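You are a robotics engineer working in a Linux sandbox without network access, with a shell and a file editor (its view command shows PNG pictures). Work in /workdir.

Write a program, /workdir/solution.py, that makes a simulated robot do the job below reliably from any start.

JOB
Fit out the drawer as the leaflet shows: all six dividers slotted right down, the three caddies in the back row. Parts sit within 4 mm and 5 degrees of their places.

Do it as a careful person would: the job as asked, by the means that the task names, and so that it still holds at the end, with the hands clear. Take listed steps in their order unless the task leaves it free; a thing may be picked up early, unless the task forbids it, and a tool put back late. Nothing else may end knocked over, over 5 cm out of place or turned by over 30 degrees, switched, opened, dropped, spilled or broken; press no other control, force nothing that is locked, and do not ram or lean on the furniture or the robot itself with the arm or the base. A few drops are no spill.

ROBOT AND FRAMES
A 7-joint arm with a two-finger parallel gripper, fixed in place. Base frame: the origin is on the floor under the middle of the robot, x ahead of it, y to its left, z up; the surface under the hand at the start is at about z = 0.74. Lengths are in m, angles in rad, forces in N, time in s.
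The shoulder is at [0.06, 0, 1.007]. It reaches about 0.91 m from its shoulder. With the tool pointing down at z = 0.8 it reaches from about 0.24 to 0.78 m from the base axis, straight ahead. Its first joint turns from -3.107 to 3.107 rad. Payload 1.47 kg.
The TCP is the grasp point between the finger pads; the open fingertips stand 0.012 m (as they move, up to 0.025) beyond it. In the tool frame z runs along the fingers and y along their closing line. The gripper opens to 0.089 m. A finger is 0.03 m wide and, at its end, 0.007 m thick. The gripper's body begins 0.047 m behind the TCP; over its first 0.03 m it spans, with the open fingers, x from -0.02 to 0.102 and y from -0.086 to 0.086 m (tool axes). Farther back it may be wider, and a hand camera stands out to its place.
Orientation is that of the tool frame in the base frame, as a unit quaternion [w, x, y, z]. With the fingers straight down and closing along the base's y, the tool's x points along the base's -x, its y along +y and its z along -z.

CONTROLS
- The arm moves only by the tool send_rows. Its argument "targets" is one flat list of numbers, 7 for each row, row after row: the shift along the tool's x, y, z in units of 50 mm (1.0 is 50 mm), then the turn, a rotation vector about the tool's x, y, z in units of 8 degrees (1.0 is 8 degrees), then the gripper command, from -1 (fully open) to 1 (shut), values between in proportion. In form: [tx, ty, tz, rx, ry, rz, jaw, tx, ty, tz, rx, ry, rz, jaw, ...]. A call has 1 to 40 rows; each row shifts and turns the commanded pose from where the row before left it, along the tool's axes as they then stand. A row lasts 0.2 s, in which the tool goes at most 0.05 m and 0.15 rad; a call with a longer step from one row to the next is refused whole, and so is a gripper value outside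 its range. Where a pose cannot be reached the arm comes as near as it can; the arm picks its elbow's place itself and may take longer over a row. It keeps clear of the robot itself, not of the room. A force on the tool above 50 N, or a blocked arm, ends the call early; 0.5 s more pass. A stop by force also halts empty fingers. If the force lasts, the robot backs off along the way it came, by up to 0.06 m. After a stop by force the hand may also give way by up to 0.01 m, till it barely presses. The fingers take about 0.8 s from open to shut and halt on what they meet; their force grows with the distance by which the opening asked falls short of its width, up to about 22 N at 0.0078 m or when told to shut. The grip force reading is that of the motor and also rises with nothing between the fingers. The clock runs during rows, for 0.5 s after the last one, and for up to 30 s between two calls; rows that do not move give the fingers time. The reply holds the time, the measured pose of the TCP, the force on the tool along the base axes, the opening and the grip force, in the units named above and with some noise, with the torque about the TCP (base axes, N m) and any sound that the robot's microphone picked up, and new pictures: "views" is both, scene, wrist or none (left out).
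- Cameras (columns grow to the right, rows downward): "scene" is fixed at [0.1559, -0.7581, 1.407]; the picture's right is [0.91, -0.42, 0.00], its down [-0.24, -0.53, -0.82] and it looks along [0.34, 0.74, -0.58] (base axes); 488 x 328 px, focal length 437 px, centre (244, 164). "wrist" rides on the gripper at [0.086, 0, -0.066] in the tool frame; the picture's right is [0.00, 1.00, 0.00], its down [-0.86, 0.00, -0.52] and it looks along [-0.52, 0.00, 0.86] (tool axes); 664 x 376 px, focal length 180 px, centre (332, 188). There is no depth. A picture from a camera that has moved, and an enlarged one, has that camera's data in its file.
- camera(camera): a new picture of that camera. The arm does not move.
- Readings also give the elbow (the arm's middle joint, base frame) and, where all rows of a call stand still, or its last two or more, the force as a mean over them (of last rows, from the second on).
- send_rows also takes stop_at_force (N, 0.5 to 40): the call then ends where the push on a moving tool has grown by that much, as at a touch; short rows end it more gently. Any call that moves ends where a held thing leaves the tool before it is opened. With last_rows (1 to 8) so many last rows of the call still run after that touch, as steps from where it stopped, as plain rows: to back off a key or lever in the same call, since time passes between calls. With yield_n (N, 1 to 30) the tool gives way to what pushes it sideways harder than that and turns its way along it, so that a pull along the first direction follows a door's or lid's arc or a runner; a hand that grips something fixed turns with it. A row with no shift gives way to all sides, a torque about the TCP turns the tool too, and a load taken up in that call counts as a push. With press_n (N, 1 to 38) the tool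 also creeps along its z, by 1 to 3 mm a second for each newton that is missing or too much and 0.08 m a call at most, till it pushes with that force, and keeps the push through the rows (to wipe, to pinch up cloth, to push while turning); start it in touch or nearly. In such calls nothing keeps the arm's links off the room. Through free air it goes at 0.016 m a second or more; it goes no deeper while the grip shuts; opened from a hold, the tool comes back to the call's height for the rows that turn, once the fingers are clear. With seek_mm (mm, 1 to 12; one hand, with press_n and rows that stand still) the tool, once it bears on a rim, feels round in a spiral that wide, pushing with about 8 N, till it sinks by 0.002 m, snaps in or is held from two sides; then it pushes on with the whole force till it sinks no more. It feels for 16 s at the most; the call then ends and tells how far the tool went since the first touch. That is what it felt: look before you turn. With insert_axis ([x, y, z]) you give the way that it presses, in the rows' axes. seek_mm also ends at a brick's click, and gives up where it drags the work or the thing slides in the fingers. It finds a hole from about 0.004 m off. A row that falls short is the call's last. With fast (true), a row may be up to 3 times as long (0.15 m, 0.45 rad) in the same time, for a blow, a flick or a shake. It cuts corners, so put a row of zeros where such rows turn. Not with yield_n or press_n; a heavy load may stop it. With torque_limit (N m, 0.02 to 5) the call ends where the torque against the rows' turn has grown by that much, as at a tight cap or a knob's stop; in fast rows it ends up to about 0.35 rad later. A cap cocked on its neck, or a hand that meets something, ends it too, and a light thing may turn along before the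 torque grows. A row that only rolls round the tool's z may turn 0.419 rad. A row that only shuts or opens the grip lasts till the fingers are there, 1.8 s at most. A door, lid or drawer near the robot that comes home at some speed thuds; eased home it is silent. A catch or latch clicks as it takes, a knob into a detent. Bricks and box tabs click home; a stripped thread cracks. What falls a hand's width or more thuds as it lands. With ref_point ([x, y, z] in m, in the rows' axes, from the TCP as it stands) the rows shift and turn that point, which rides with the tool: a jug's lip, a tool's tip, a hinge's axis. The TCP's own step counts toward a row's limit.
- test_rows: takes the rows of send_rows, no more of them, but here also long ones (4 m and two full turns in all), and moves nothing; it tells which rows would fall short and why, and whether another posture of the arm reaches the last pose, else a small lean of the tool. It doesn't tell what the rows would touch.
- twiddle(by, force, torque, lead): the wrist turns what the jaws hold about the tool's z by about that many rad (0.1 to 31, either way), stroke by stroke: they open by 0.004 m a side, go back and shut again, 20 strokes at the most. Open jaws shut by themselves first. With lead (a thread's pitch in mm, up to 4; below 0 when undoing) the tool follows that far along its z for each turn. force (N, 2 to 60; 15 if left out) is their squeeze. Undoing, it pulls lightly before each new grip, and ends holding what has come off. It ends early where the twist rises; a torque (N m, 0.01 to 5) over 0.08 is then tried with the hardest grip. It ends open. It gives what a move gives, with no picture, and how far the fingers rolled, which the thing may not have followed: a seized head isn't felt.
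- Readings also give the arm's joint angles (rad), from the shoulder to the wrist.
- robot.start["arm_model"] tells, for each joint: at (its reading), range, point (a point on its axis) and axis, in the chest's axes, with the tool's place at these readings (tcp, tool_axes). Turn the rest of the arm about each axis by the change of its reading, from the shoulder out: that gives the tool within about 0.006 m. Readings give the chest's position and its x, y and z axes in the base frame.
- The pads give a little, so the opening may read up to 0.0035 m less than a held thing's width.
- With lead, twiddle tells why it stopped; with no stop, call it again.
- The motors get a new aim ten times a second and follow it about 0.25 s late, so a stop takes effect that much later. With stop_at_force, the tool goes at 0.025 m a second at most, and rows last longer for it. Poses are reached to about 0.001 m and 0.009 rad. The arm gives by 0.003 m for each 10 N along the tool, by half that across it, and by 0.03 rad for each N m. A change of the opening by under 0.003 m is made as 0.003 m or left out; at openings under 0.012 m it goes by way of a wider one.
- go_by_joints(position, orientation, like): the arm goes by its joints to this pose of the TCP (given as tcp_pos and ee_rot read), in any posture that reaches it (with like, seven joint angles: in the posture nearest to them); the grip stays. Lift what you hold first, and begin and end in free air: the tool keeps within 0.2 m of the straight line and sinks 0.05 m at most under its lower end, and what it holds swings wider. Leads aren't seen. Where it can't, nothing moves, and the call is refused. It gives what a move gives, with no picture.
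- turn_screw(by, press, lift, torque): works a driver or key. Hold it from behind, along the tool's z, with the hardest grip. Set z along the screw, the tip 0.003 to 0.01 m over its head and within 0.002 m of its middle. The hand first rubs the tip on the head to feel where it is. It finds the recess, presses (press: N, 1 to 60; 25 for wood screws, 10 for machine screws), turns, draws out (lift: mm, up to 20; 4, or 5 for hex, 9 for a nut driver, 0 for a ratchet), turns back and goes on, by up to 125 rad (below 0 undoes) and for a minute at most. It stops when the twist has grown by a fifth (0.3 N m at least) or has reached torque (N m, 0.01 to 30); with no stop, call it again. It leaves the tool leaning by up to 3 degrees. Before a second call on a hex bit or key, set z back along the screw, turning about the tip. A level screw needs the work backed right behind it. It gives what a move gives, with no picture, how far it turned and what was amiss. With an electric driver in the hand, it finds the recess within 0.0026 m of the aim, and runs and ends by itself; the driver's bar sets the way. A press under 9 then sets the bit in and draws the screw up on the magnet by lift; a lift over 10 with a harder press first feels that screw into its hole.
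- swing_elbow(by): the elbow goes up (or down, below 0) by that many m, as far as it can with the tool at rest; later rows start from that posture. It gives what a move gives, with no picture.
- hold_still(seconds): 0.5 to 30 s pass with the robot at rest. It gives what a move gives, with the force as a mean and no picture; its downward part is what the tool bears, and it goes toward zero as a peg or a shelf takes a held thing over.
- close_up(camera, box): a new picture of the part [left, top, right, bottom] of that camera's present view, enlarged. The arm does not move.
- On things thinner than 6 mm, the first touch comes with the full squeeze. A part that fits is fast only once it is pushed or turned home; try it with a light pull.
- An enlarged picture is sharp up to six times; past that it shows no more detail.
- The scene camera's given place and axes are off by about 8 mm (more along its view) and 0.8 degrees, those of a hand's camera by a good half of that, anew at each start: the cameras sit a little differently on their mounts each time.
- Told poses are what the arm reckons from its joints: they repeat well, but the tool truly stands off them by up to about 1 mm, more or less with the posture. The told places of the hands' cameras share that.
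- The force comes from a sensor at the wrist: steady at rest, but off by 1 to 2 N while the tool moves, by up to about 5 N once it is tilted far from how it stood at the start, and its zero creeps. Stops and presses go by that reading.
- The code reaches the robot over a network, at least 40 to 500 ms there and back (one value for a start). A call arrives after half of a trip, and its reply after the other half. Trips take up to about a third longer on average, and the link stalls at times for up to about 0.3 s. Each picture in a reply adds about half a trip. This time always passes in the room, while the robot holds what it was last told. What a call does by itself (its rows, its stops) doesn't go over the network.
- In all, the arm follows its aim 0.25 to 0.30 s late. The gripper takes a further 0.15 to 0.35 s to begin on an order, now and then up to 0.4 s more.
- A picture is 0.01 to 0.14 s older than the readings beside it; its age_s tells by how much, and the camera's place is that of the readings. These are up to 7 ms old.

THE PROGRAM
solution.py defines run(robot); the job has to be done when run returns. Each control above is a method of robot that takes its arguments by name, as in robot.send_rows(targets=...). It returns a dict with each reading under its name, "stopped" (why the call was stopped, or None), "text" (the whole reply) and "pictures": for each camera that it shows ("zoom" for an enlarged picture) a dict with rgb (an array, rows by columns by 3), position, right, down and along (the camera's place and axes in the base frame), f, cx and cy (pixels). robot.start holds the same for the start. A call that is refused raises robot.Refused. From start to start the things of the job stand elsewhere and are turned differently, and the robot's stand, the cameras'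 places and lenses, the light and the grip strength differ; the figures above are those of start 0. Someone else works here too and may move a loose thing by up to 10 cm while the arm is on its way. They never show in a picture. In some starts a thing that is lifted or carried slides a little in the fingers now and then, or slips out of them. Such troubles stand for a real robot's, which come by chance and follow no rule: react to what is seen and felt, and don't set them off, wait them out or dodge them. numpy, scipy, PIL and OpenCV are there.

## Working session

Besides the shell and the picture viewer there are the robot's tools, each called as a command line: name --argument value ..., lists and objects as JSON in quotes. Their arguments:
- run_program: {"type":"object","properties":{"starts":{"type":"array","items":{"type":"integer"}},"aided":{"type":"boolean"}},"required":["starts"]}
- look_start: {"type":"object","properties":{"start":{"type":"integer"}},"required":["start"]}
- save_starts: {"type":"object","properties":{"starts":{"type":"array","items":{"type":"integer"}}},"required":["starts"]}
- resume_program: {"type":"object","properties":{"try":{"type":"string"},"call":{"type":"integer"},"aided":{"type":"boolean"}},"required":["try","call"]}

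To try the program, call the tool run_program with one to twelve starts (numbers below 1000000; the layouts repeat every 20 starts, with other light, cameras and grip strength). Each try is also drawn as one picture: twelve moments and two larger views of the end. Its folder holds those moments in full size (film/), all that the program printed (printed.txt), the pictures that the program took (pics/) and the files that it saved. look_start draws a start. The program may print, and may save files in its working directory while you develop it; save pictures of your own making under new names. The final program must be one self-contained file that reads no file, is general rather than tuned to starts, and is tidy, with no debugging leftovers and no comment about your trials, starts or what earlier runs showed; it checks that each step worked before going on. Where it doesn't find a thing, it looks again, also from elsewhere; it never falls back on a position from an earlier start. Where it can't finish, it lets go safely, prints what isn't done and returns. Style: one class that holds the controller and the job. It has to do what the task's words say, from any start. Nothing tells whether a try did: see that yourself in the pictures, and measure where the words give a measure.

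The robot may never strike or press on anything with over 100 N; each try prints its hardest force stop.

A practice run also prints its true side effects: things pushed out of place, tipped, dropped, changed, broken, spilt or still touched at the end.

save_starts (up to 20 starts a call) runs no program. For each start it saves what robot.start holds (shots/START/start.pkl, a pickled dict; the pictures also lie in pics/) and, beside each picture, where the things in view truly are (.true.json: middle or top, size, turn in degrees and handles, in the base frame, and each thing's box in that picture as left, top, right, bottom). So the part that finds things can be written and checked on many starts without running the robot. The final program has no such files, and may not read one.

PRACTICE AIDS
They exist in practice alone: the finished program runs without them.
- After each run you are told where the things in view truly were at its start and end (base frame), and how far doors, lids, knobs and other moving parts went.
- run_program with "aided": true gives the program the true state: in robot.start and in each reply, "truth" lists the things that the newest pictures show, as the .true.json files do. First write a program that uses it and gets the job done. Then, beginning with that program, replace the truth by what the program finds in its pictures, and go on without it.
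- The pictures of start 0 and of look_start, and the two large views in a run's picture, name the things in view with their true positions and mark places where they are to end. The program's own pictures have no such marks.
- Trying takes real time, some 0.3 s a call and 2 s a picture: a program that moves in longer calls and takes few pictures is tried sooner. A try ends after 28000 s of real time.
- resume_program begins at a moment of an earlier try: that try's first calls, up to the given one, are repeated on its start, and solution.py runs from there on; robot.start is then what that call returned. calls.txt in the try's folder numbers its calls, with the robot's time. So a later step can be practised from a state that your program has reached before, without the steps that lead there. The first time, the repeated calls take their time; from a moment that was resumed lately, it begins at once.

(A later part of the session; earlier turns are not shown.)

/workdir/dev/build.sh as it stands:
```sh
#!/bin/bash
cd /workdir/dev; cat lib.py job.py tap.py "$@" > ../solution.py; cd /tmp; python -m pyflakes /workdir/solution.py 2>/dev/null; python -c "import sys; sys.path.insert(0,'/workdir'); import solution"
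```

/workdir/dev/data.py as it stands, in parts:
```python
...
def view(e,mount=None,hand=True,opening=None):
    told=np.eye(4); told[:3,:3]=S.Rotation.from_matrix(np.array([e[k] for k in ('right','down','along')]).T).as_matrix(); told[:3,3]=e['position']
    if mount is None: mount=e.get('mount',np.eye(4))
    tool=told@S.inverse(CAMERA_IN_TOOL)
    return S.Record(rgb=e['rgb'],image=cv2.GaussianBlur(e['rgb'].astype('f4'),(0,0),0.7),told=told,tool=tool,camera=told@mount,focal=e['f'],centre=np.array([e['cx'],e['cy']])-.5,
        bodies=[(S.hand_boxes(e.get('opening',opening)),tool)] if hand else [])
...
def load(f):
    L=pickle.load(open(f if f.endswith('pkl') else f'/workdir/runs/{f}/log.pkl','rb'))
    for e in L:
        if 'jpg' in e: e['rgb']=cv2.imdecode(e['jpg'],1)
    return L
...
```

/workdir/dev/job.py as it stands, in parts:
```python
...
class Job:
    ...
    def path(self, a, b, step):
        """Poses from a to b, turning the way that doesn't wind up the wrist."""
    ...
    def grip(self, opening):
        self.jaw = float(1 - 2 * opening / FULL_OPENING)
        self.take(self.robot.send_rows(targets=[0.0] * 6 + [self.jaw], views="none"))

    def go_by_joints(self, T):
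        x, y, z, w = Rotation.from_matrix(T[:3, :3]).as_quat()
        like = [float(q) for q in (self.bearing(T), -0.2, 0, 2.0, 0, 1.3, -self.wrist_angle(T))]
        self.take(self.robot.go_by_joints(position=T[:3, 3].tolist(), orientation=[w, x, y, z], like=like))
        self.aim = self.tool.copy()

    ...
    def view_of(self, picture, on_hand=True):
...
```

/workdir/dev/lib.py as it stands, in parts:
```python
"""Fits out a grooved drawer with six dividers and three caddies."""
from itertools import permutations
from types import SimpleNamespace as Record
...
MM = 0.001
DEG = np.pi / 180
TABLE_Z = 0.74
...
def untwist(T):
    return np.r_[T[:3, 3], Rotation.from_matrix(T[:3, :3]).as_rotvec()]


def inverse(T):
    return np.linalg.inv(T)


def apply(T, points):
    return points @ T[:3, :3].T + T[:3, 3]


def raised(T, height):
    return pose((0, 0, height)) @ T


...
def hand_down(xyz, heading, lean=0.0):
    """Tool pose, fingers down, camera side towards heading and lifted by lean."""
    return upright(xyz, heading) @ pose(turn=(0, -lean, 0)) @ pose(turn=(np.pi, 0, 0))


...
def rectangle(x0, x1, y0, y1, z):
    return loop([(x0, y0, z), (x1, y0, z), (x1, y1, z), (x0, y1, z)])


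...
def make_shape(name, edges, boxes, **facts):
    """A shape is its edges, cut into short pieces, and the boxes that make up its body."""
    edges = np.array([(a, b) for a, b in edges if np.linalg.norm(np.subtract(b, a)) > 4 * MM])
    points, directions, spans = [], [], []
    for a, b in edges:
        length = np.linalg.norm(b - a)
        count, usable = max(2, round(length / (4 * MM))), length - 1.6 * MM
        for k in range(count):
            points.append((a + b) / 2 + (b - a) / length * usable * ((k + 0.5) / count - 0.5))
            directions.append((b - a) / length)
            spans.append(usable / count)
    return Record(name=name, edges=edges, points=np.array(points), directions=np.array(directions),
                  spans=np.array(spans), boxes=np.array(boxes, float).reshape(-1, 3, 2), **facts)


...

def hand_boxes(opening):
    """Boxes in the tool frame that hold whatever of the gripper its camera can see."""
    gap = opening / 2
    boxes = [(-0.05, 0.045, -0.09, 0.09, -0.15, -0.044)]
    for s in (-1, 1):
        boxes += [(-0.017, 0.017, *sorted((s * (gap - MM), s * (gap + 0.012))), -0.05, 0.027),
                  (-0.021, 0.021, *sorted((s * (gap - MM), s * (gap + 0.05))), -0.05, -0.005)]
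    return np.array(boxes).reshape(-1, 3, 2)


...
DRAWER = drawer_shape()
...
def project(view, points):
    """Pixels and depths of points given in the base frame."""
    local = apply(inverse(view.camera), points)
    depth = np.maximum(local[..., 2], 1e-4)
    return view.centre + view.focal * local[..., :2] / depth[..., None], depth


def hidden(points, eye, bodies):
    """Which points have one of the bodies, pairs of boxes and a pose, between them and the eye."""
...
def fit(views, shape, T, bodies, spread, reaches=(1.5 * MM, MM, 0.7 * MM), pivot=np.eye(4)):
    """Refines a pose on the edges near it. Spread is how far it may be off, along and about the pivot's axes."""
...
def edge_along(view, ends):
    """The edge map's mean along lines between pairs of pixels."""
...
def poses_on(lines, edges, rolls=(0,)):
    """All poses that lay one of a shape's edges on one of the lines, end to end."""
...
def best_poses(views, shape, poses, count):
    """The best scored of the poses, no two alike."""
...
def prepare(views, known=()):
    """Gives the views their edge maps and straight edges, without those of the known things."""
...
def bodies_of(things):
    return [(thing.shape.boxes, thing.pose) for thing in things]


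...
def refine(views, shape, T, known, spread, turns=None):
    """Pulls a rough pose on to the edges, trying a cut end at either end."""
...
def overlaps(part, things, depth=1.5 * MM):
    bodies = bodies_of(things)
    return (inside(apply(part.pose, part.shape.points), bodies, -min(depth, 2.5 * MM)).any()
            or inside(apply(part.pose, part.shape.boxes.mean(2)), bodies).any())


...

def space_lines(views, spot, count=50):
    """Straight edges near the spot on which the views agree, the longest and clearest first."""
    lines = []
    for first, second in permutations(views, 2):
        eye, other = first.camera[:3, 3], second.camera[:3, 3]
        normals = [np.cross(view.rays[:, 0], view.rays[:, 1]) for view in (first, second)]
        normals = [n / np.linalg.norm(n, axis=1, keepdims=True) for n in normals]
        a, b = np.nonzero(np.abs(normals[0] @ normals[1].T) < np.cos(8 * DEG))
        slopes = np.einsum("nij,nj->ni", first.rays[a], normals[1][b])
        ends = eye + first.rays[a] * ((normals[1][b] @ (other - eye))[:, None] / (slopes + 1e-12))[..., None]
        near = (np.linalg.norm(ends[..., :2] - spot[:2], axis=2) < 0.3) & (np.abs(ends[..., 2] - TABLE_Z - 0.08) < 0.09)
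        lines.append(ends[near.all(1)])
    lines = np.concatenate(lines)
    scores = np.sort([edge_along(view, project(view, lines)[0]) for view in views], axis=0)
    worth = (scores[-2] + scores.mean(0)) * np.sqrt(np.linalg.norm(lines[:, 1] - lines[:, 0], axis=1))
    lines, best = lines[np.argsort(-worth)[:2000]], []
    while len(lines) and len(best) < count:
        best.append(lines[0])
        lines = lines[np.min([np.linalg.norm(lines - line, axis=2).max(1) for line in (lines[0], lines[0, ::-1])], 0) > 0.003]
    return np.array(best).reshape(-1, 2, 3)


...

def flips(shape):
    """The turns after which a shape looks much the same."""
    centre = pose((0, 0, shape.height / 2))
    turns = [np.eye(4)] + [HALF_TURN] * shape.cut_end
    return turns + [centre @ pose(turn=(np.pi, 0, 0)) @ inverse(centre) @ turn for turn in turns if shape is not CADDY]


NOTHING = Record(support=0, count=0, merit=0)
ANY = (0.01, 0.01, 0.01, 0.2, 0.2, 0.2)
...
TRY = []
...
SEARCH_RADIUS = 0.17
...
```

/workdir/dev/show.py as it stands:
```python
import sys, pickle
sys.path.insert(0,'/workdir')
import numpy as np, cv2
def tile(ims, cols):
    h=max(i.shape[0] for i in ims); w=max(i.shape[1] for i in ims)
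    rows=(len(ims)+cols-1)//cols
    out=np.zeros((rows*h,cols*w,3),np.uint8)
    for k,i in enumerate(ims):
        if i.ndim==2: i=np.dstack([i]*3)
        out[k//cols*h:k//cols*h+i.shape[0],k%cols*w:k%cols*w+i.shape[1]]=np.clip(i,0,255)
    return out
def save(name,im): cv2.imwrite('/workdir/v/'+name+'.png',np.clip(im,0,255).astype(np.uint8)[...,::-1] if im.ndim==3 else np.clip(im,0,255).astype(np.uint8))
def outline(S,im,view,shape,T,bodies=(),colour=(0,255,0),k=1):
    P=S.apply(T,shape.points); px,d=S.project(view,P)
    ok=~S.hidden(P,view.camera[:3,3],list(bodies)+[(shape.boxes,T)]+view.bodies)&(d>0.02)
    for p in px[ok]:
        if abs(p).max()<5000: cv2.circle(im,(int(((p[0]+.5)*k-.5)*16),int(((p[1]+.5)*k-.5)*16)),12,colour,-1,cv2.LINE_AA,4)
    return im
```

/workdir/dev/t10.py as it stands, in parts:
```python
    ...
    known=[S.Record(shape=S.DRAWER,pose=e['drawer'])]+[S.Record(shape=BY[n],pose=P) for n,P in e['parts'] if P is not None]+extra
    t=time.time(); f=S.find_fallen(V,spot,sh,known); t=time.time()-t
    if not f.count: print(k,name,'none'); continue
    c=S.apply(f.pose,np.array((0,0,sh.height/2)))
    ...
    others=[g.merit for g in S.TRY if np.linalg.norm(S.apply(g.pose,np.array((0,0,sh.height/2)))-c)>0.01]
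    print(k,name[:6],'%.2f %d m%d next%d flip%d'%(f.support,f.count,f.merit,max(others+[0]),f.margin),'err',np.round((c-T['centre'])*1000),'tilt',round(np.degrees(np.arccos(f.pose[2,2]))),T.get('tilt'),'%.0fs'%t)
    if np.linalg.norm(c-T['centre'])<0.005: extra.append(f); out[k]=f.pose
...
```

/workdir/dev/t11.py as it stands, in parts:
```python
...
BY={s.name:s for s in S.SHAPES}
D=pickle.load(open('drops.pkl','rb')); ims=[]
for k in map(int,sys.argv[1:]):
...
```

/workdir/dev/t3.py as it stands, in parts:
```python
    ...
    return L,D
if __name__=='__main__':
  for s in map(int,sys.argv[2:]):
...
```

View /workdir/v/a.png

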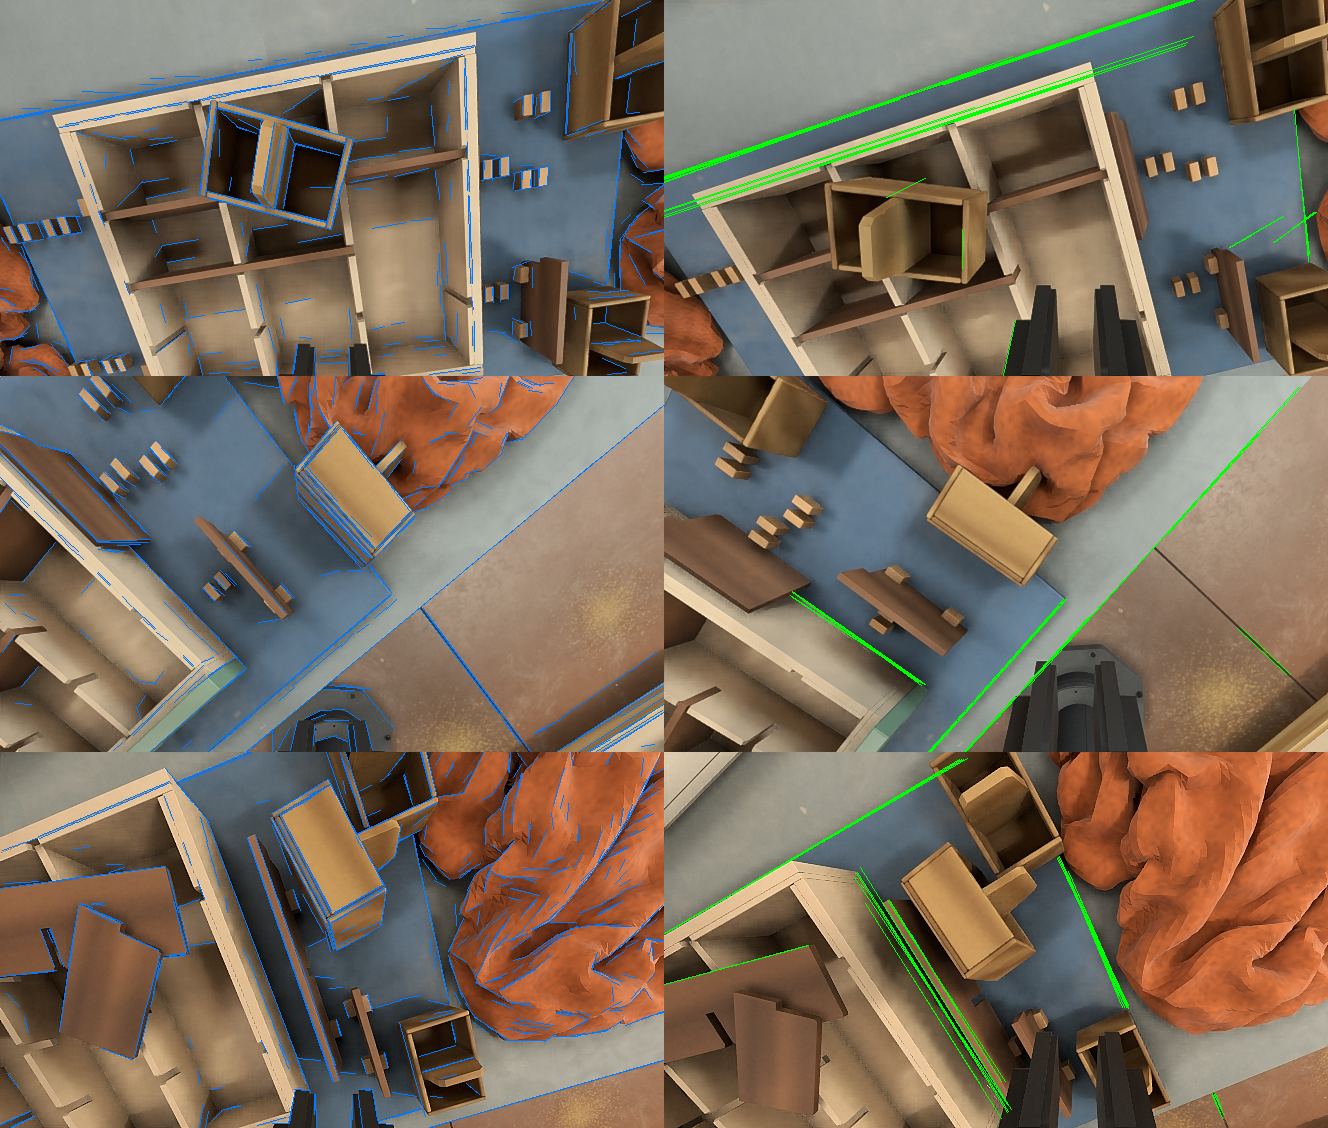

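```bash
cd /workdir/dev; cat > t12.py <<'EOF'
from data import *
D=pickle.load(open('drops.pkl','rb'))
def rect(e,x0,x1,y0,y1,z,res=0.0005):
    e['rgb']=cv2.imdecode(e['jpg'],1) if 'rgb' not in e else e['rgb']; v=view(e)
    X,Y=np.meshgrid(np.arange(x1,x0,-res),np.arange(y1,y0,-res),indexing='ij')
    P=S.apply(e['drawer'],np.stack([X,Y,0*X+z],-1)); px=S.project(v,P)[0].astype('f4')
    im=cv2.remap(e['rgb'],px,None,cv2.INTER_CUBIC)
    for x in np.arange(-0.2,0.2,0.02):
        r=int(round((x1-x)/res)); cv2.line(im,(0,r),(8,r),(255,255,0)); cv2.putText(im,'%d'%round(x*1000),(10,r+4),0,0.35,(255,255,0))
    for y in np.arange(-0.4,0.4,0.02):
        c=int(round((y1-y)/res)); cv2.line(im,(c,0),(c,8),(255,255,0)); cv2.putText(im,'%d'%round(y*1000),(c-12,20),0,0.35,(255,255,0))
    return im
if __name__=='__main__':
    ims=[rect(D[27]['es'][1],-0.19,0.19,0.14,0.34,0.012),rect(D[27]['es'][0],-0.19,0.19,0.14,0.34,0.012),rect(D[33]['es'][0],-0.19,0.19,-0.34,-0.14,0.012),rect(D[33]['es'][2],-0.19,0.19,-0.34,-0.14,0.012)]
    save('a',tile(ims,4))
EOF
python t12.py
```

```text
(no output)
```

View /workdir/v/a.png

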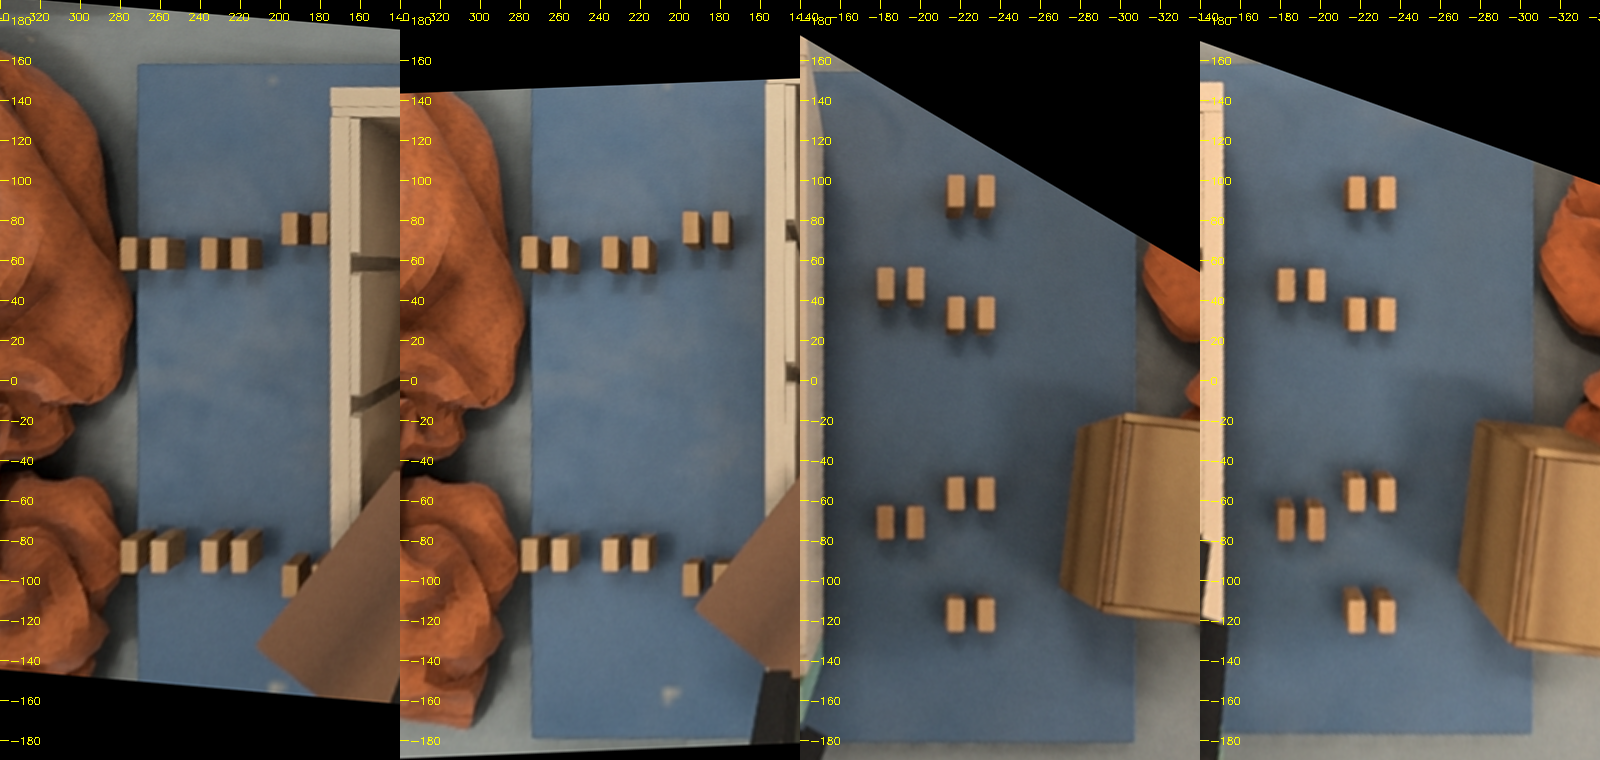

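```bash
cd /workdir/dev; python - <<'EOF'
s=open('lib.py').read()
a=s.index("def space_lines("); b=s.index("def flips(")
s=s[:a]+'''def space_lines(views, spot, longest):
    """The views' straight edges near the spot, each at the depth on which the other views agree best."""
    lines, worths = [], []
    for view in views:
        eye, others = view.camera[:3, 3], [other for other in views if other is not view]
        normals = np.concatenate([unit(np.cross(other.rays[:, 0], other.rays[:, 1])) for other in others])
        eyes = np.concatenate([np.tile(other.camera[:3, 3], (len(other.rays), 1)) for other in others])
        a, b = np.nonzero(np.abs(unit(np.cross(view.rays[:, 0], view.rays[:, 1])) @ normals.T) < np.cos(6 * DEG))
        depths = ((eyes - eye) * normals).sum(1)[b, None] / ((view.rays[a] * normals[b, None]).sum(2) + 1e-12)
        ends = eye + view.rays[a] * depths[..., None]
        length = np.linalg.norm(ends[:, 1] - ends[:, 0], axis=1)
        likely = (np.abs(ends[..., 2] - TABLE_Z - 0.08) < 0.09).all(1) & (length > 0.02) & (length < longest + 0.01)
        likely &= np.linalg.norm(ends.mean(1)[:, :2] - spot[:2], axis=1) < SEARCH_RADIUS + longest / 4
        a, ends, length = a[likely], ends[likely], length[likely]
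        scores = np.array([edge_along(other, project(other, ends)[0]) for other in others])
        score = scores.max(0) + scores.mean(0)
        order = np.argsort(-score)
        best = order[np.unique(a[order], return_index=True)[1]]
        lines.append(ends[best])
        worths.append(score[best] * np.sqrt(length[best]))
    return np.concatenate(lines)[np.argsort(-np.concatenate(worths))[:150]]


def tints(views, shape, T, bodies):
    """The colour, brightness aside, at each visible spot of the shape's faces."""
    points, found = apply(T, shape.skin), [np.zeros((0, 2))]
    for view in views:
        pixels = np.rint(project(view, points)[0]).astype(int)
        seen = ((pixels >= 0) & (pixels < view.image.shape[1::-1])).all(1)
        seen &= ~hidden(points, view.camera[:3, 3], bodies + [(shape.boxes, T)] + view.bodies)
        found.append(np.diff(np.log(view.image[pixels[seen, 1], pixels[seen, 0]] + 10)))
    return np.concatenate(found)


def find_fallen(views, spot, part, known):
    """The best fit of the part in any pose near the spot."""
    shape, bodies = part.shape, bodies_of(known)
    prepare(views, known)
    lengths = np.linalg.norm(shape.edges[:, 1] - shape.edges[:, 0], axis=1)
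    poses = poses_on(space_lines(views, spot, lengths.max()), shape.edges[lengths > 0.04], np.arange(0, 360, 15) * DEG)
    poses = poses[(poses[:, 2, :3] @ shape.edges[:, 0].T).min(1) + poses[:, 2, 3] > TABLE_Z - 0.008]

    def alike(T):
        differences = np.linalg.norm(tints(views, shape, T, bodies) - part.tint, axis=1)
        return (differences < 0.17).sum() / (len(differences) + 5)

    guesses = [T for T in best_poses(views, shape, poses, 150) if alike(T) > 0.6][:12]
    fits = [refine(views, shape, T, known, ANY, flips(shape)) for T in guesses]
    for found in fits:
        found.alike = alike(found.pose)
    TRY[:] = fits
    fits = [found for found in fits if alike(found.pose) > 0.7 and not overlaps(found, known, 3 * MM)]
    return max(fits, key=lambda found: found.merit, default=NOTHING)


'''+s[b:]
s=s.replace('''def raised(T''','''def unit(vectors):
    return vectors / np.linalg.norm(vectors, axis=-1, keepdims=True)


def raised(T''')
s=s.replace('''    return Record(name=name, edges=edges, points=np.array(points), directions=np.array(directions),
                  spans=np.array(spans), boxes=np.array(boxes, float).reshape(-1, 3, 2), **facts)
''','''    boxes, skin = np.array(boxes, float).reshape(-1, 3, 2), []
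    for box in boxes:
        steps = [np.linspace(low, high, 2 * int((high - low) / 0.012) + 3)[1::2] for low, high in box]
        for axis in range(3):
            skin += product(*steps[:axis], box[axis], *steps[axis + 1:])
    return Record(name=name, edges=edges, points=np.array(points), directions=np.array(directions),
                  spans=np.array(spans), boxes=boxes, skin=np.array(skin), **facts)
''').replace("import permutations","import product")
s=s.replace('''def hand_boxes(opening):''','''def holder_shape(divider):
    """The two pairs of blocks between which a divider stands on the board."""
    boxes = [(x - 0.008, x + 0.008, y - 0.004, y + 0.004, 0, 0.014)
             for x in (-0.31 * divider.length, 0.31 * divider.length) for y in (-0.0075, 0.0075)]
    return make_shape("holder", [edge for box in boxes for edge in rectangle(*box[:4], box[5])], boxes)


def hand_boxes(opening):''')
open('lib.py','w').write(s)
s=open('t10.py').read()
s=s.replace("    t=time.time(); f=S.find_fallen(V,spot,sh,known)","    known+=d['holders']\n    for th in known:\n        if th.shape.name in BY:\n            g=S.fit(V,th.shape,th.pose,S.bodies_of([x for x in known if x is not th]),(0.003,)*3+(0.03,)*3,(0.003,0.002,0.001))\n            if g.support>0.6 and g.count>30: th.pose=g.pose\n    t=time.time(); f=S.find_fallen(V,spot,S.Record(shape=sh,tint=d['tint'][name]),known)")
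s=s.replace("flip%d'%(f.support,f.count,f.merit,max(others+[0]),f.margin)","flip%d a%.2f'%(f.support,f.count,f.merit,max(others+[0]),f.margin,f.alike)")
s=s.replace("print(k,name,'none')","print(k,name,'none',[(int(g.merit),round(g.alike,2)) for g in S.TRY][:6])")
open('t10.py','w').write(s)
EOF
cat > addtint.py <<'EOF'
from data import *
BY={s.name:s for s in S.SHAPES}
D=pickle.load(open('drops.pkl','rb')); C={}
for d in D:
    if d['run'] not in C:
        L=load(d['run']); sv=[e for e in L if 'survey' in e['tag']]; P=[e for e in L if 'survey' not in e['tag'] and len(e['parts'])==9][0]['parts']
        V=[view(e) for e in sv]; bodies=[(BY[n].boxes,T) for n,T in P]+[(S.DRAWER.boxes,sv[0]['drawer'])]
        tint={n:np.median(S.tints(V,BY[n],T,bodies),0) for n,T in P}
        C[d['run']]=tint,[S.Record(shape=S.holder_shape(BY[n]),pose=T) for n,T in P if n!='caddy']
        print(d['run'],*[tint[k] for k in BY])
    d['tint'],d['holders']=C[d['run']]
pickle.dump(D,open('drops.pkl','wb'))
EOF
python addtint.py | head -4; python t10.py
```

```text
019_start11 [-0.2  -0.21] [-0.34 -0.27] [-0.33 -0.26] [-0.32 -0.25] [-0.33 -0.39]
019_start12 [-0.12 -0.19] [-0.28 -0.26] [-0.27 -0.26] [-0.27 -0.27] [-0.27 -0.42]
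019_start13 [-0.21 -0.21] [-0.37 -0.28] [-0.35 -0.28] [-0.35 -0.28] [-0.35 -0.42]
019_start15 [-0.24 -0.19] [-0.4  -0.26] [-0.36 -0.21] [-0.37 -0.23] [-0.38 -0.4 ]
0 short  0.87 268 m201 next0 flip76 a0.94 err [ 0.  0. -0.] tilt 98 98 4s
1 caddy 0.86 474 m354 next28 flip354 a0.91 err [ 0.  0. -1.] tilt 0 0 9s
2 caddy 0.78 197 m118 next79 flip118 a0.99 err [-1. -0. -1.] tilt 92 90 10s
3 long d 0.67 324 m144 next347 flip13 a0.75 err [-15. -26.  57.] tilt 16 21 9s
4 short  0.96 294 m271 next0 flip83 a0.95 err [1. 0. 1.] tilt 91 90 5s
5 caddy 0.85 577 m417 next69 flip417 a0.84 err [ 1.  0. -0.] tilt 12 12 8s
6 long d 0.89 511 m407 next218 flip158 a0.98 err [ 0.  0. -0.] tilt 14 14 7s
7 short  0.94 210 m186 next27 flip82 a0.91 err [-0.  1. -0.] tilt 22 22 4s
8 caddy 0.85 546 m396 next29 flip396 a0.90 err [0. 1. 0.] tilt 0 0 10s
9 middle divider none [(439, np.float64(0.7)), (94, np.float64(0.68)), (154, np.float64(0.71)), (168, np.float64(0.69)), (62, np.float64(0.67)), (129, np.float64(0.68))]
10 short  0.67 195 m86 next163 flip14 a0.95 err [ 97. -38.   4.] tilt 110 0 4s
11 caddy 0.79 526 m325 next81 flip325 a0.90 err [-0.  0. -0.] tilt 29 29 8s
12 full-w 0.80 610 m388 next0 flip139 a0.97 err [-1.  1. -1.] tilt 91 90 7s
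13 short  0.73 201 m106 next15 flip51 a0.97 err [-1.  1. -1.] tilt 90 90 4s
14 caddy 0.70 379 m184 next66 flip184 a0.90 err [-2.  2. -1.] tilt 55 55 9s
15 long divider none [(505, np.float64(0.99)), (505, np.float64(0.99)), (264, np.float64(0.99)), (266, np.float64(0.99)), (278, np.float64(0.99)), (269, np.float64(0.94))]
16 short  0.98 292 m278 next0 flip131 a0.96 err [-0.  1. -1.] tilt 91 90 4s
17 caddy 0.81 429 m281 next37 flip281 a0.91 err [-1.  1. -1.] tilt 37 36 8s
18 short  0.97 310 m290 next0 flip111 a0.95 err [-1.  0. -0.] tilt 17 17 5s
19 caddy 0.92 621 m520 next237 flip520 a0.89 err [-1.  0. -1.] tilt 0 0 10s
20 caddy 0.81 340 m223 next89 flip223 a0.82 err [ 0. -0. -2.] tilt 94 94 9s
21 full-w 0.95 806 m721 next0 flip291 a0.97 err [ 0. -0. -0.] tilt 89 89 8s
22 short  0.85 273 m196 next0 flip86 a0.97 err [ 1. -0. -1.] tilt 86 86 4s
23 caddy 0.82 388 m258 next227 flip258 a0.81 err [ 0. -1. -1.] tilt 93 93 8s
24 long divider none [(487, np.float64(0.99)), (487, np.float64(0.99)), (484, np.float64(0.99)), (343, np.float64(0.95)), (293, np.float64(0.99)), (286, np.float64(0.99))]
25 short  0.71 245 m124 next127 flip17 a0.96 err [-1. -6.  1.] tilt 158 21 5s
26 caddy 0.75 346 m192 next238 flip192 a0.89 err [-0.  0. -1.] tilt 90 90 8s
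27 full-w 0.93 652 m565 next187 flip275 a0.98 err [ 0.  1. -1.] tilt 90 90 8s
28 short  0.58 118 m39 next42 flip5 a0.88 err [-9. -8. -2.] tilt 90 90 5s
29 caddy 0.81 512 m334 next81 flip334 a0.86 err [ 0.  0. -1.] tilt 17 17 10s
30 short  0.90 262 m210 next91 flip64 a0.97 err [-1. -1.  0.] tilt 23 23 4s
31 caddy 0.87 599 m448 next228 flip448 a0.88 err [-0. -1. -1.] tilt 0 0 8s
32 caddy 0.82 509 m346 next0 flip346 a0.81 err [-0. -1. -1.] tilt 0 0 9s
33 caddy 0.78 276 m167 next86 flip167 a0.89 err [ 0. -1. -1.] tilt 90 90 9s
```

```bash
cd /workdir/dev; cat > exp4.py <<'EOF'


def MAIN(job):
    pic = job.robot.start['pictures']['scene']; v = job.view_of(pic, False)
    eye = v.camera[:3, 3]; p = np.array([0.36, -0.3, 1.1]); d = unit(p - eye)
    side = unit(np.cross(d, (0, 0, 1))); down = np.cross(d, side)
    print(job.robot.start['arm_model'])
    for name, ops in (('front', (0, 0.018, 0.04, 0.064, 0.089)), ('side', (0.018,))):
        T = np.eye(4); T[:3, 3] = p; T[:3, 2] = down
        T[:3, 0] = d if name == 'front' else side; T[:3, 1] = np.cross(T[:3, 2], T[:3, 0])
        job.go_by_joints(T)
        for o in ops:
            job.grip(o)
            c = project(v, apply(job.tool, np.array((0, 0, -0.07))))[0]
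            job.robot.close_up(camera='scene', box=[int(c[0] - 140), int(c[1] - 80), int(c[0] + 140), int(c[1] + 80)])
    for T in (hand_down((0.45, 0, 0.85), 0), hand_down((0.95, 0, 0.85), 0), hand_down((0.3, 0, 0.83), 0, 50 * DEG)):
        job.go_by_joints(hand_down((0.45, 0, 0.95), 0))
        poses = [job.aim] + job.path(job.aim, T, 0.1)
        rows = [np.r_[untwist(inverse(a) @ b) / ([0.05] * 3 + [8 * DEG] * 3), job.jaw] for a, b in zip(poses, poses[1:])]
        r = job.robot.test_rows(targets=np.ravel(rows).tolist())
        print({k: v for k, v in r.items() if k != 'pictures'})
EOF
./build.sh exp4.py
```

```text
(no output)
```

run_program --starts '[5]' --aided true

```text
start 5: the program ran to its end; ended at 7 s after 3 calls; force stops 0; side effects: none; picture: runs/020_start5/film.png
truly, at the start (base frame, m): long divider middle [0.4, 0.272, 0.777], turned 0.0 degrees; long divider middle [0.4, 0.232, 0.777], turned 0.0 degrees; full-width divider middle [0.4, 0.192, 0.777], turned 0.0 degrees; middle divider middle [0.4, -0.185, 0.777], turned 0.0 degrees; short divider middle [0.325, -0.22, 0.777], turned 0.0 degrees; short divider middle [0.475, -0.22, 0.777], turned 0.0 degrees; oak caddy middle [0.284, -0.279, 0.788], turned 0.0 degrees; oak caddy middle [0.4, -0.279, 0.788], turned 0.0 degrees; oak caddy middle [0.516, -0.279, 0.788], turned 0.0 degrees; grooved drawer middle [0.394, 0.005, 0.788], turned -90.0 degrees; parts board middle [0.4, -0.01, 0.751], turned -90.0 degrees; drawer leaflet middle [0.735, -0.089, 0.873], turned -87.0 degrees
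truly, at the end (base frame, m): long divider middle [0.4, 0.272, 0.777], turned 0.0 degrees; long divider middle [0.4, 0.232, 0.777], turned 0.0 degrees; full-width divider middle [0.4, 0.192, 0.777], turned 0.0 degrees; middle divider middle [0.4, -0.185, 0.777], turned 0.0 degrees; short divider middle [0.325, -0.22, 0.777], turned 0.0 degrees; short divider middle [0.475, -0.22, 0.777], turned 0.0 degrees; oak caddy middle [0.284, -0.279, 0.788], turned 0.0 degrees; oak caddy middle [0.4, -0.279, 0.788], turned 0.0 degrees; oak caddy middle [0.516, -0.279, 0.788], turned 0.0 degrees; orange t-shirt middle [0.42, -0.445, 0.759], its own corners (two of the hem, then the upper outer ends) [[0.492, -0.399, 0.742], [0.511, -0.41, 0.742], [0.458, -0.495, 0.741], [0.484, -0.493, 0.742]], the middle of its top edge [0.325, -0.456, 0.761], 23% lying open; grooved drawer middle [0.394, 0.005, 0.788], turned -90.0 degrees
{'at': [0.92136, -0.32323, -0.6175, 2.06158, -0.18902, 1.35088, -2.77054], 'range': [[-3.05433, 3.05433], [-2.02458, 2.05949], [-3.05433, 3.05433], [-0.05236, 3.15905], [-3.05433, 3.05433], [-1.65806, 3.10669], [-3.05433, 3.05433]], 'point': [[0.06, 0.0, 0.0], [0.06, 0.0, 0.0], [0.0037, -0.0741, 0.2778], [0.0525, -0.0602, 0.2914], [0.3848, 0.0533, 0.2909], [0.3848, 0.0533, 0.2909], [0.4556, 0.0809, 0.1938]], 'axis': [[0.0, 0.0, 1.0], [-0.7964, 0.6047, 0.0], [-0.1921, -0.253, 0.9482], [-0.3174, 0.9303, 0.1839], [0.9095, 0.3535, -0.2185], [-0.3622, 0.9321, 0.0005], [-0.0006, 0.0004, -1.0]], 'slides': [False, False, False, False, False, False, False], 'tcp': [0.4555, 0.0809, 0.044], 'tool_axes': [[-1.0, 0.0004, 0.0006], [0.0004, 1.0, 0.0004], [-0.0006, 0.0004, -1.0]]}
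! CRASH Traceback (most recent call last):
  File "solution.py", line 1120, in run
    MAIN(tap.job)
    ~~~~^^^^^^^^^
  File "solution.py", line 1140, in MAIN
    job.robot.close_up(camera='scene', box=[int(c[0] - 140), int(c[1] - 80), int(c[0] + 140), int(c[1] + 80)])
    ~~~~~~~~~~~~~~~~~~^^^^^^^^^^^^^^^^^^^^^^^^^^^^^^^^^^^^^^^^^^^^^^^^^^^^^^^^^^^^^^^^^^^^^^^^^^^^^^^^^^^^^^^^
  File "solution.py", line 1099, in call
    r = getattr(s.robot, name)(**k)
    return self._answer()
           ~~~~~~~~~~~~^^
Refused: -108 is not a number from 0 to 328

! end: calls 2 pics 0 time 6.8 cpu 0
```

```bash
cd /workdir/dev; sed -i 's/p = np.array(\[0.36, -0.3, 1.1\])/p = eye + 0.72 * v.camera[:3, 2] + 0.06 * v.camera[:3, 1]/; /arm_model/d' exp4.py; ./build.sh exp4.py
```

```text
(no output)
```

run_program --starts '[5]' --aided true

```text
start 5: the program ran to its end; ended at 28 s after 20 calls; force stops 0; side effects: none; picture: runs/021_start5/film.png
truly, at the start (base frame, m): long divider middle [0.4, 0.272, 0.777], turned 0.0 degrees; long divider middle [0.4, 0.232, 0.777], turned 0.0 degrees; full-width divider middle [0.4, 0.192, 0.777], turned 0.0 degrees; middle divider middle [0.4, -0.185, 0.777], turned 0.0 degrees; short divider middle [0.325, -0.22, 0.777], turned 0.0 degrees; short divider middle [0.475, -0.22, 0.777], turned 0.0 degrees; oak caddy middle [0.284, -0.279, 0.788], turned 0.0 degrees; oak caddy middle [0.4, -0.279, 0.788], turned 0.0 degrees; oak caddy middle [0.516, -0.279, 0.788], turned 0.0 degrees; grooved drawer middle [0.394, 0.005, 0.788], turned -90.0 degrees; parts board middle [0.4, -0.01, 0.751], turned -90.0 degrees; drawer leaflet middle [0.735, -0.089, 0.873], turned -87.0 degrees
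truly, at the end (base frame, m): long divider middle [0.4, 0.272, 0.777], turned 0.0 degrees; long divider middle [0.4, 0.232, 0.777], turned 0.0 degrees; full-width divider middle [0.4, 0.192, 0.777], turned 0.0 degrees; middle divider middle [0.4, -0.185, 0.777], turned 0.0 degrees; short divider middle [0.325, -0.22, 0.777], turned 0.0 degrees; short divider middle [0.475, -0.22, 0.777], turned 0.0 degrees; oak caddy middle [0.284, -0.279, 0.788], turned 0.0 degrees; oak caddy middle [0.4, -0.279, 0.788], turned 0.0 degrees; oak caddy middle [0.516, -0.279, 0.788], turned 0.0 degrees; grooved drawer middle [0.394, 0.005, 0.788], turned -90.0 degrees; parts board middle [0.4, -0.01, 0.751], turned -90.0 degrees; drawer leaflet middle [0.735, -0.089, 0.873], turned -87.0 degrees
 0.35, 0.023], 'yaw': -90.0, 'tilt': 0, 'foot_top_z': [0.74, 0.763]}, {'name': 'drawer leaflet', 'centre': [0.735, -0.089, 0.873], 'size': [0.42, 0.193, 0.265], 'yaw': -87.0, 'tilt': 0, 'foot_top_z': [0.74, 1.005]}]}
{'stopped': None, 'text': 'would fall short: row 5, 6, 7, 8 (row 5: joint 4 at its end (1 is at the shoulder); short by 0.011 m and 0.052 rad; no clear posture reaches the last pose from here; it does with the tool turned by [0.332, 0.0, 0.401] rad about the base axes)', 'would fall short': 'row 5, 6, 7, 8 (row 5: joint 4 at its end (1 is at the shoulder); short by 0.011 m and 0.052 rad; no clear posture reaches the last pose from here; it does with the tool turned by [0.332, 0.0, 0.401] rad about the base axes)', 'truth': [{'name': 'long divider', 'centre': [0.4, 0.272, 0.777], 'size': [0.243, 0.006, 0.056], 'yaw': 0.0, 'tilt': 0, 'foot_top_z': [0.749, 0.805]}, {'name': 'long divider', 'centre': [0.4, 0.232, 0.777], 'size': [0.243, 0.006, 0.056], 'yaw': 0.0, 'tilt': 0, 'foot_top_z':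 [0.749, 0.805]}, {'name': 'full-width divider', 'centre': [0.4, 0.192, 0.777], 'size': [0.283, 0.006, 0.056], 'yaw': 0.0, 'tilt': 0, 'foot_top_z': [0.749, 0.805]}, {'name': 'middle divider', 'centre': [0.4, -0.185, 0.777], 'size': [0.191, 0.006, 0.056], 'yaw': 0.0, 'tilt': 0, 'foot_top_z': [0.749, 0.805]}, {'name': 'short divider', 'centre': [0.325, -0.22, 0.777], 'size': [0.097, 0.006, 0.056], 'yaw': 0.0, 'tilt': 0, 'foot_top_z': [0.749, 0.805]}, {'name': 'short divider', 'centre': [0.475, -0.22, 0.777], 'size': [0.097, 0.006, 0.056], 'yaw': 0.0, 'tilt': 0, 'foot_top_z': [0.749, 0.805]}, {'name': 'oak caddy', 'centre': [0.284, -0.279, 0.788], 'size': [0.086, 0.055, 0.078], 'yaw': 0.0, 'tilt': 0, 'foot_top_z': [0.749, 0.827]}, {'name': 'oak caddy', 'centre': [0.4, -0.279, 0.788], 'size': [0.086, 0.055, 0.078], 'yaw': 0.0, 'tilt': 0, 'foot_top_z': [0.749, 0.827]}, {'name': 'oak caddy', 'centre': [0.516, -0.279, 0.788], 'size': [0.086, 0.055, 0.078], 'yaw': 0.0, 'tilt': 0, 'foot_top_z': [0.749, 0.827]}, {'name': 'grooved drawer', 'centre': [0.394, 0.005, 0.788], 'size': [0.3, 0.297, 0.078], 'yaw': -90.0, 'tilt': 0, 'foot_top_z': [0.749, 0.827]}, {'name': 'parts board', 'centre': [0.4, -0.01, 0.751], 'size': [0.595, 0.35, 0.023], 'yaw': -90.0, 'tilt': 0, 'foot_top_z': [0.74, 0.763]}, {'name': 'drawer leaflet', 'centre': [0.735, -0.089, 0.873], 'size': [0.42, 0.193, 0.265], 'yaw': -87.0, 'tilt': 0, 'foot_top_z': [0.74, 1.005]}]}
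! end: calls 20 pics 6 time 27.6 cpu 0
```

```bash
cd /workdir/dev; cut -c1-160 ../runs/021_start5/printed.txt | head -2; cat > t13.py <<'EOF'
from data import *
L=load('021_start5'); ims=[]
res=0.0005
for k,e in enumerate(L):
    v=view(e,mount=np.eye(4),hand=False); T=e['tool']
    Z,Y=np.meshgrid(np.arange(-0.2,0.045,res),np.arange(-0.115,0.115,res),indexing='ij')
    P=np.stack([0*Y,-Y,Z],-1) if k<5 else np.stack([Y+0.03,0*Y,Z],-1)
    px=S.project(v,S.apply(T,P))[0].astype('f4')
    if k==0: off=np.zeros(2,'f4')
    im=cv2.remap(e['rgb'],px+off,None,cv2.INTER_CUBIC); im=(255*(im/255.)**0.6).astype('u1')
    for z in np.arange(-0.18,0.045,0.02):
        r=int(round((z+0.2)/res)); im[r,::4]=(255,255,0); cv2.putText(im,'%d'%round(z*1000),(2,r-2),0,0.35,(255,0,0))
    for y in np.arange(-0.1,0.11,0.02):
        c=int(round((y+0.115)/res)); im[::4,c]=(255,255,0); cv2.putText(im,'%d'%round(y*1000+30*(k==5)),(c-10,486),0,0.35,(255,0,0))
    ims.append(im)
save('a',tile(ims,3))
EOF
python t13.py
```

```text
{'stopped': None, 'text': 'every row is in reach', 'every row is in reach': '', 'truth': [{'name': 'long divider', 'centre': [0.4, 0.272, 0.777], 'size': [0.243
{'stopped': None, 'text': 'would fall short: row 4, 5, 6 (row 4: the arm is stretched; short by 0.011 m and 0.0 rad; no clear posture reaches the last pose from
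```

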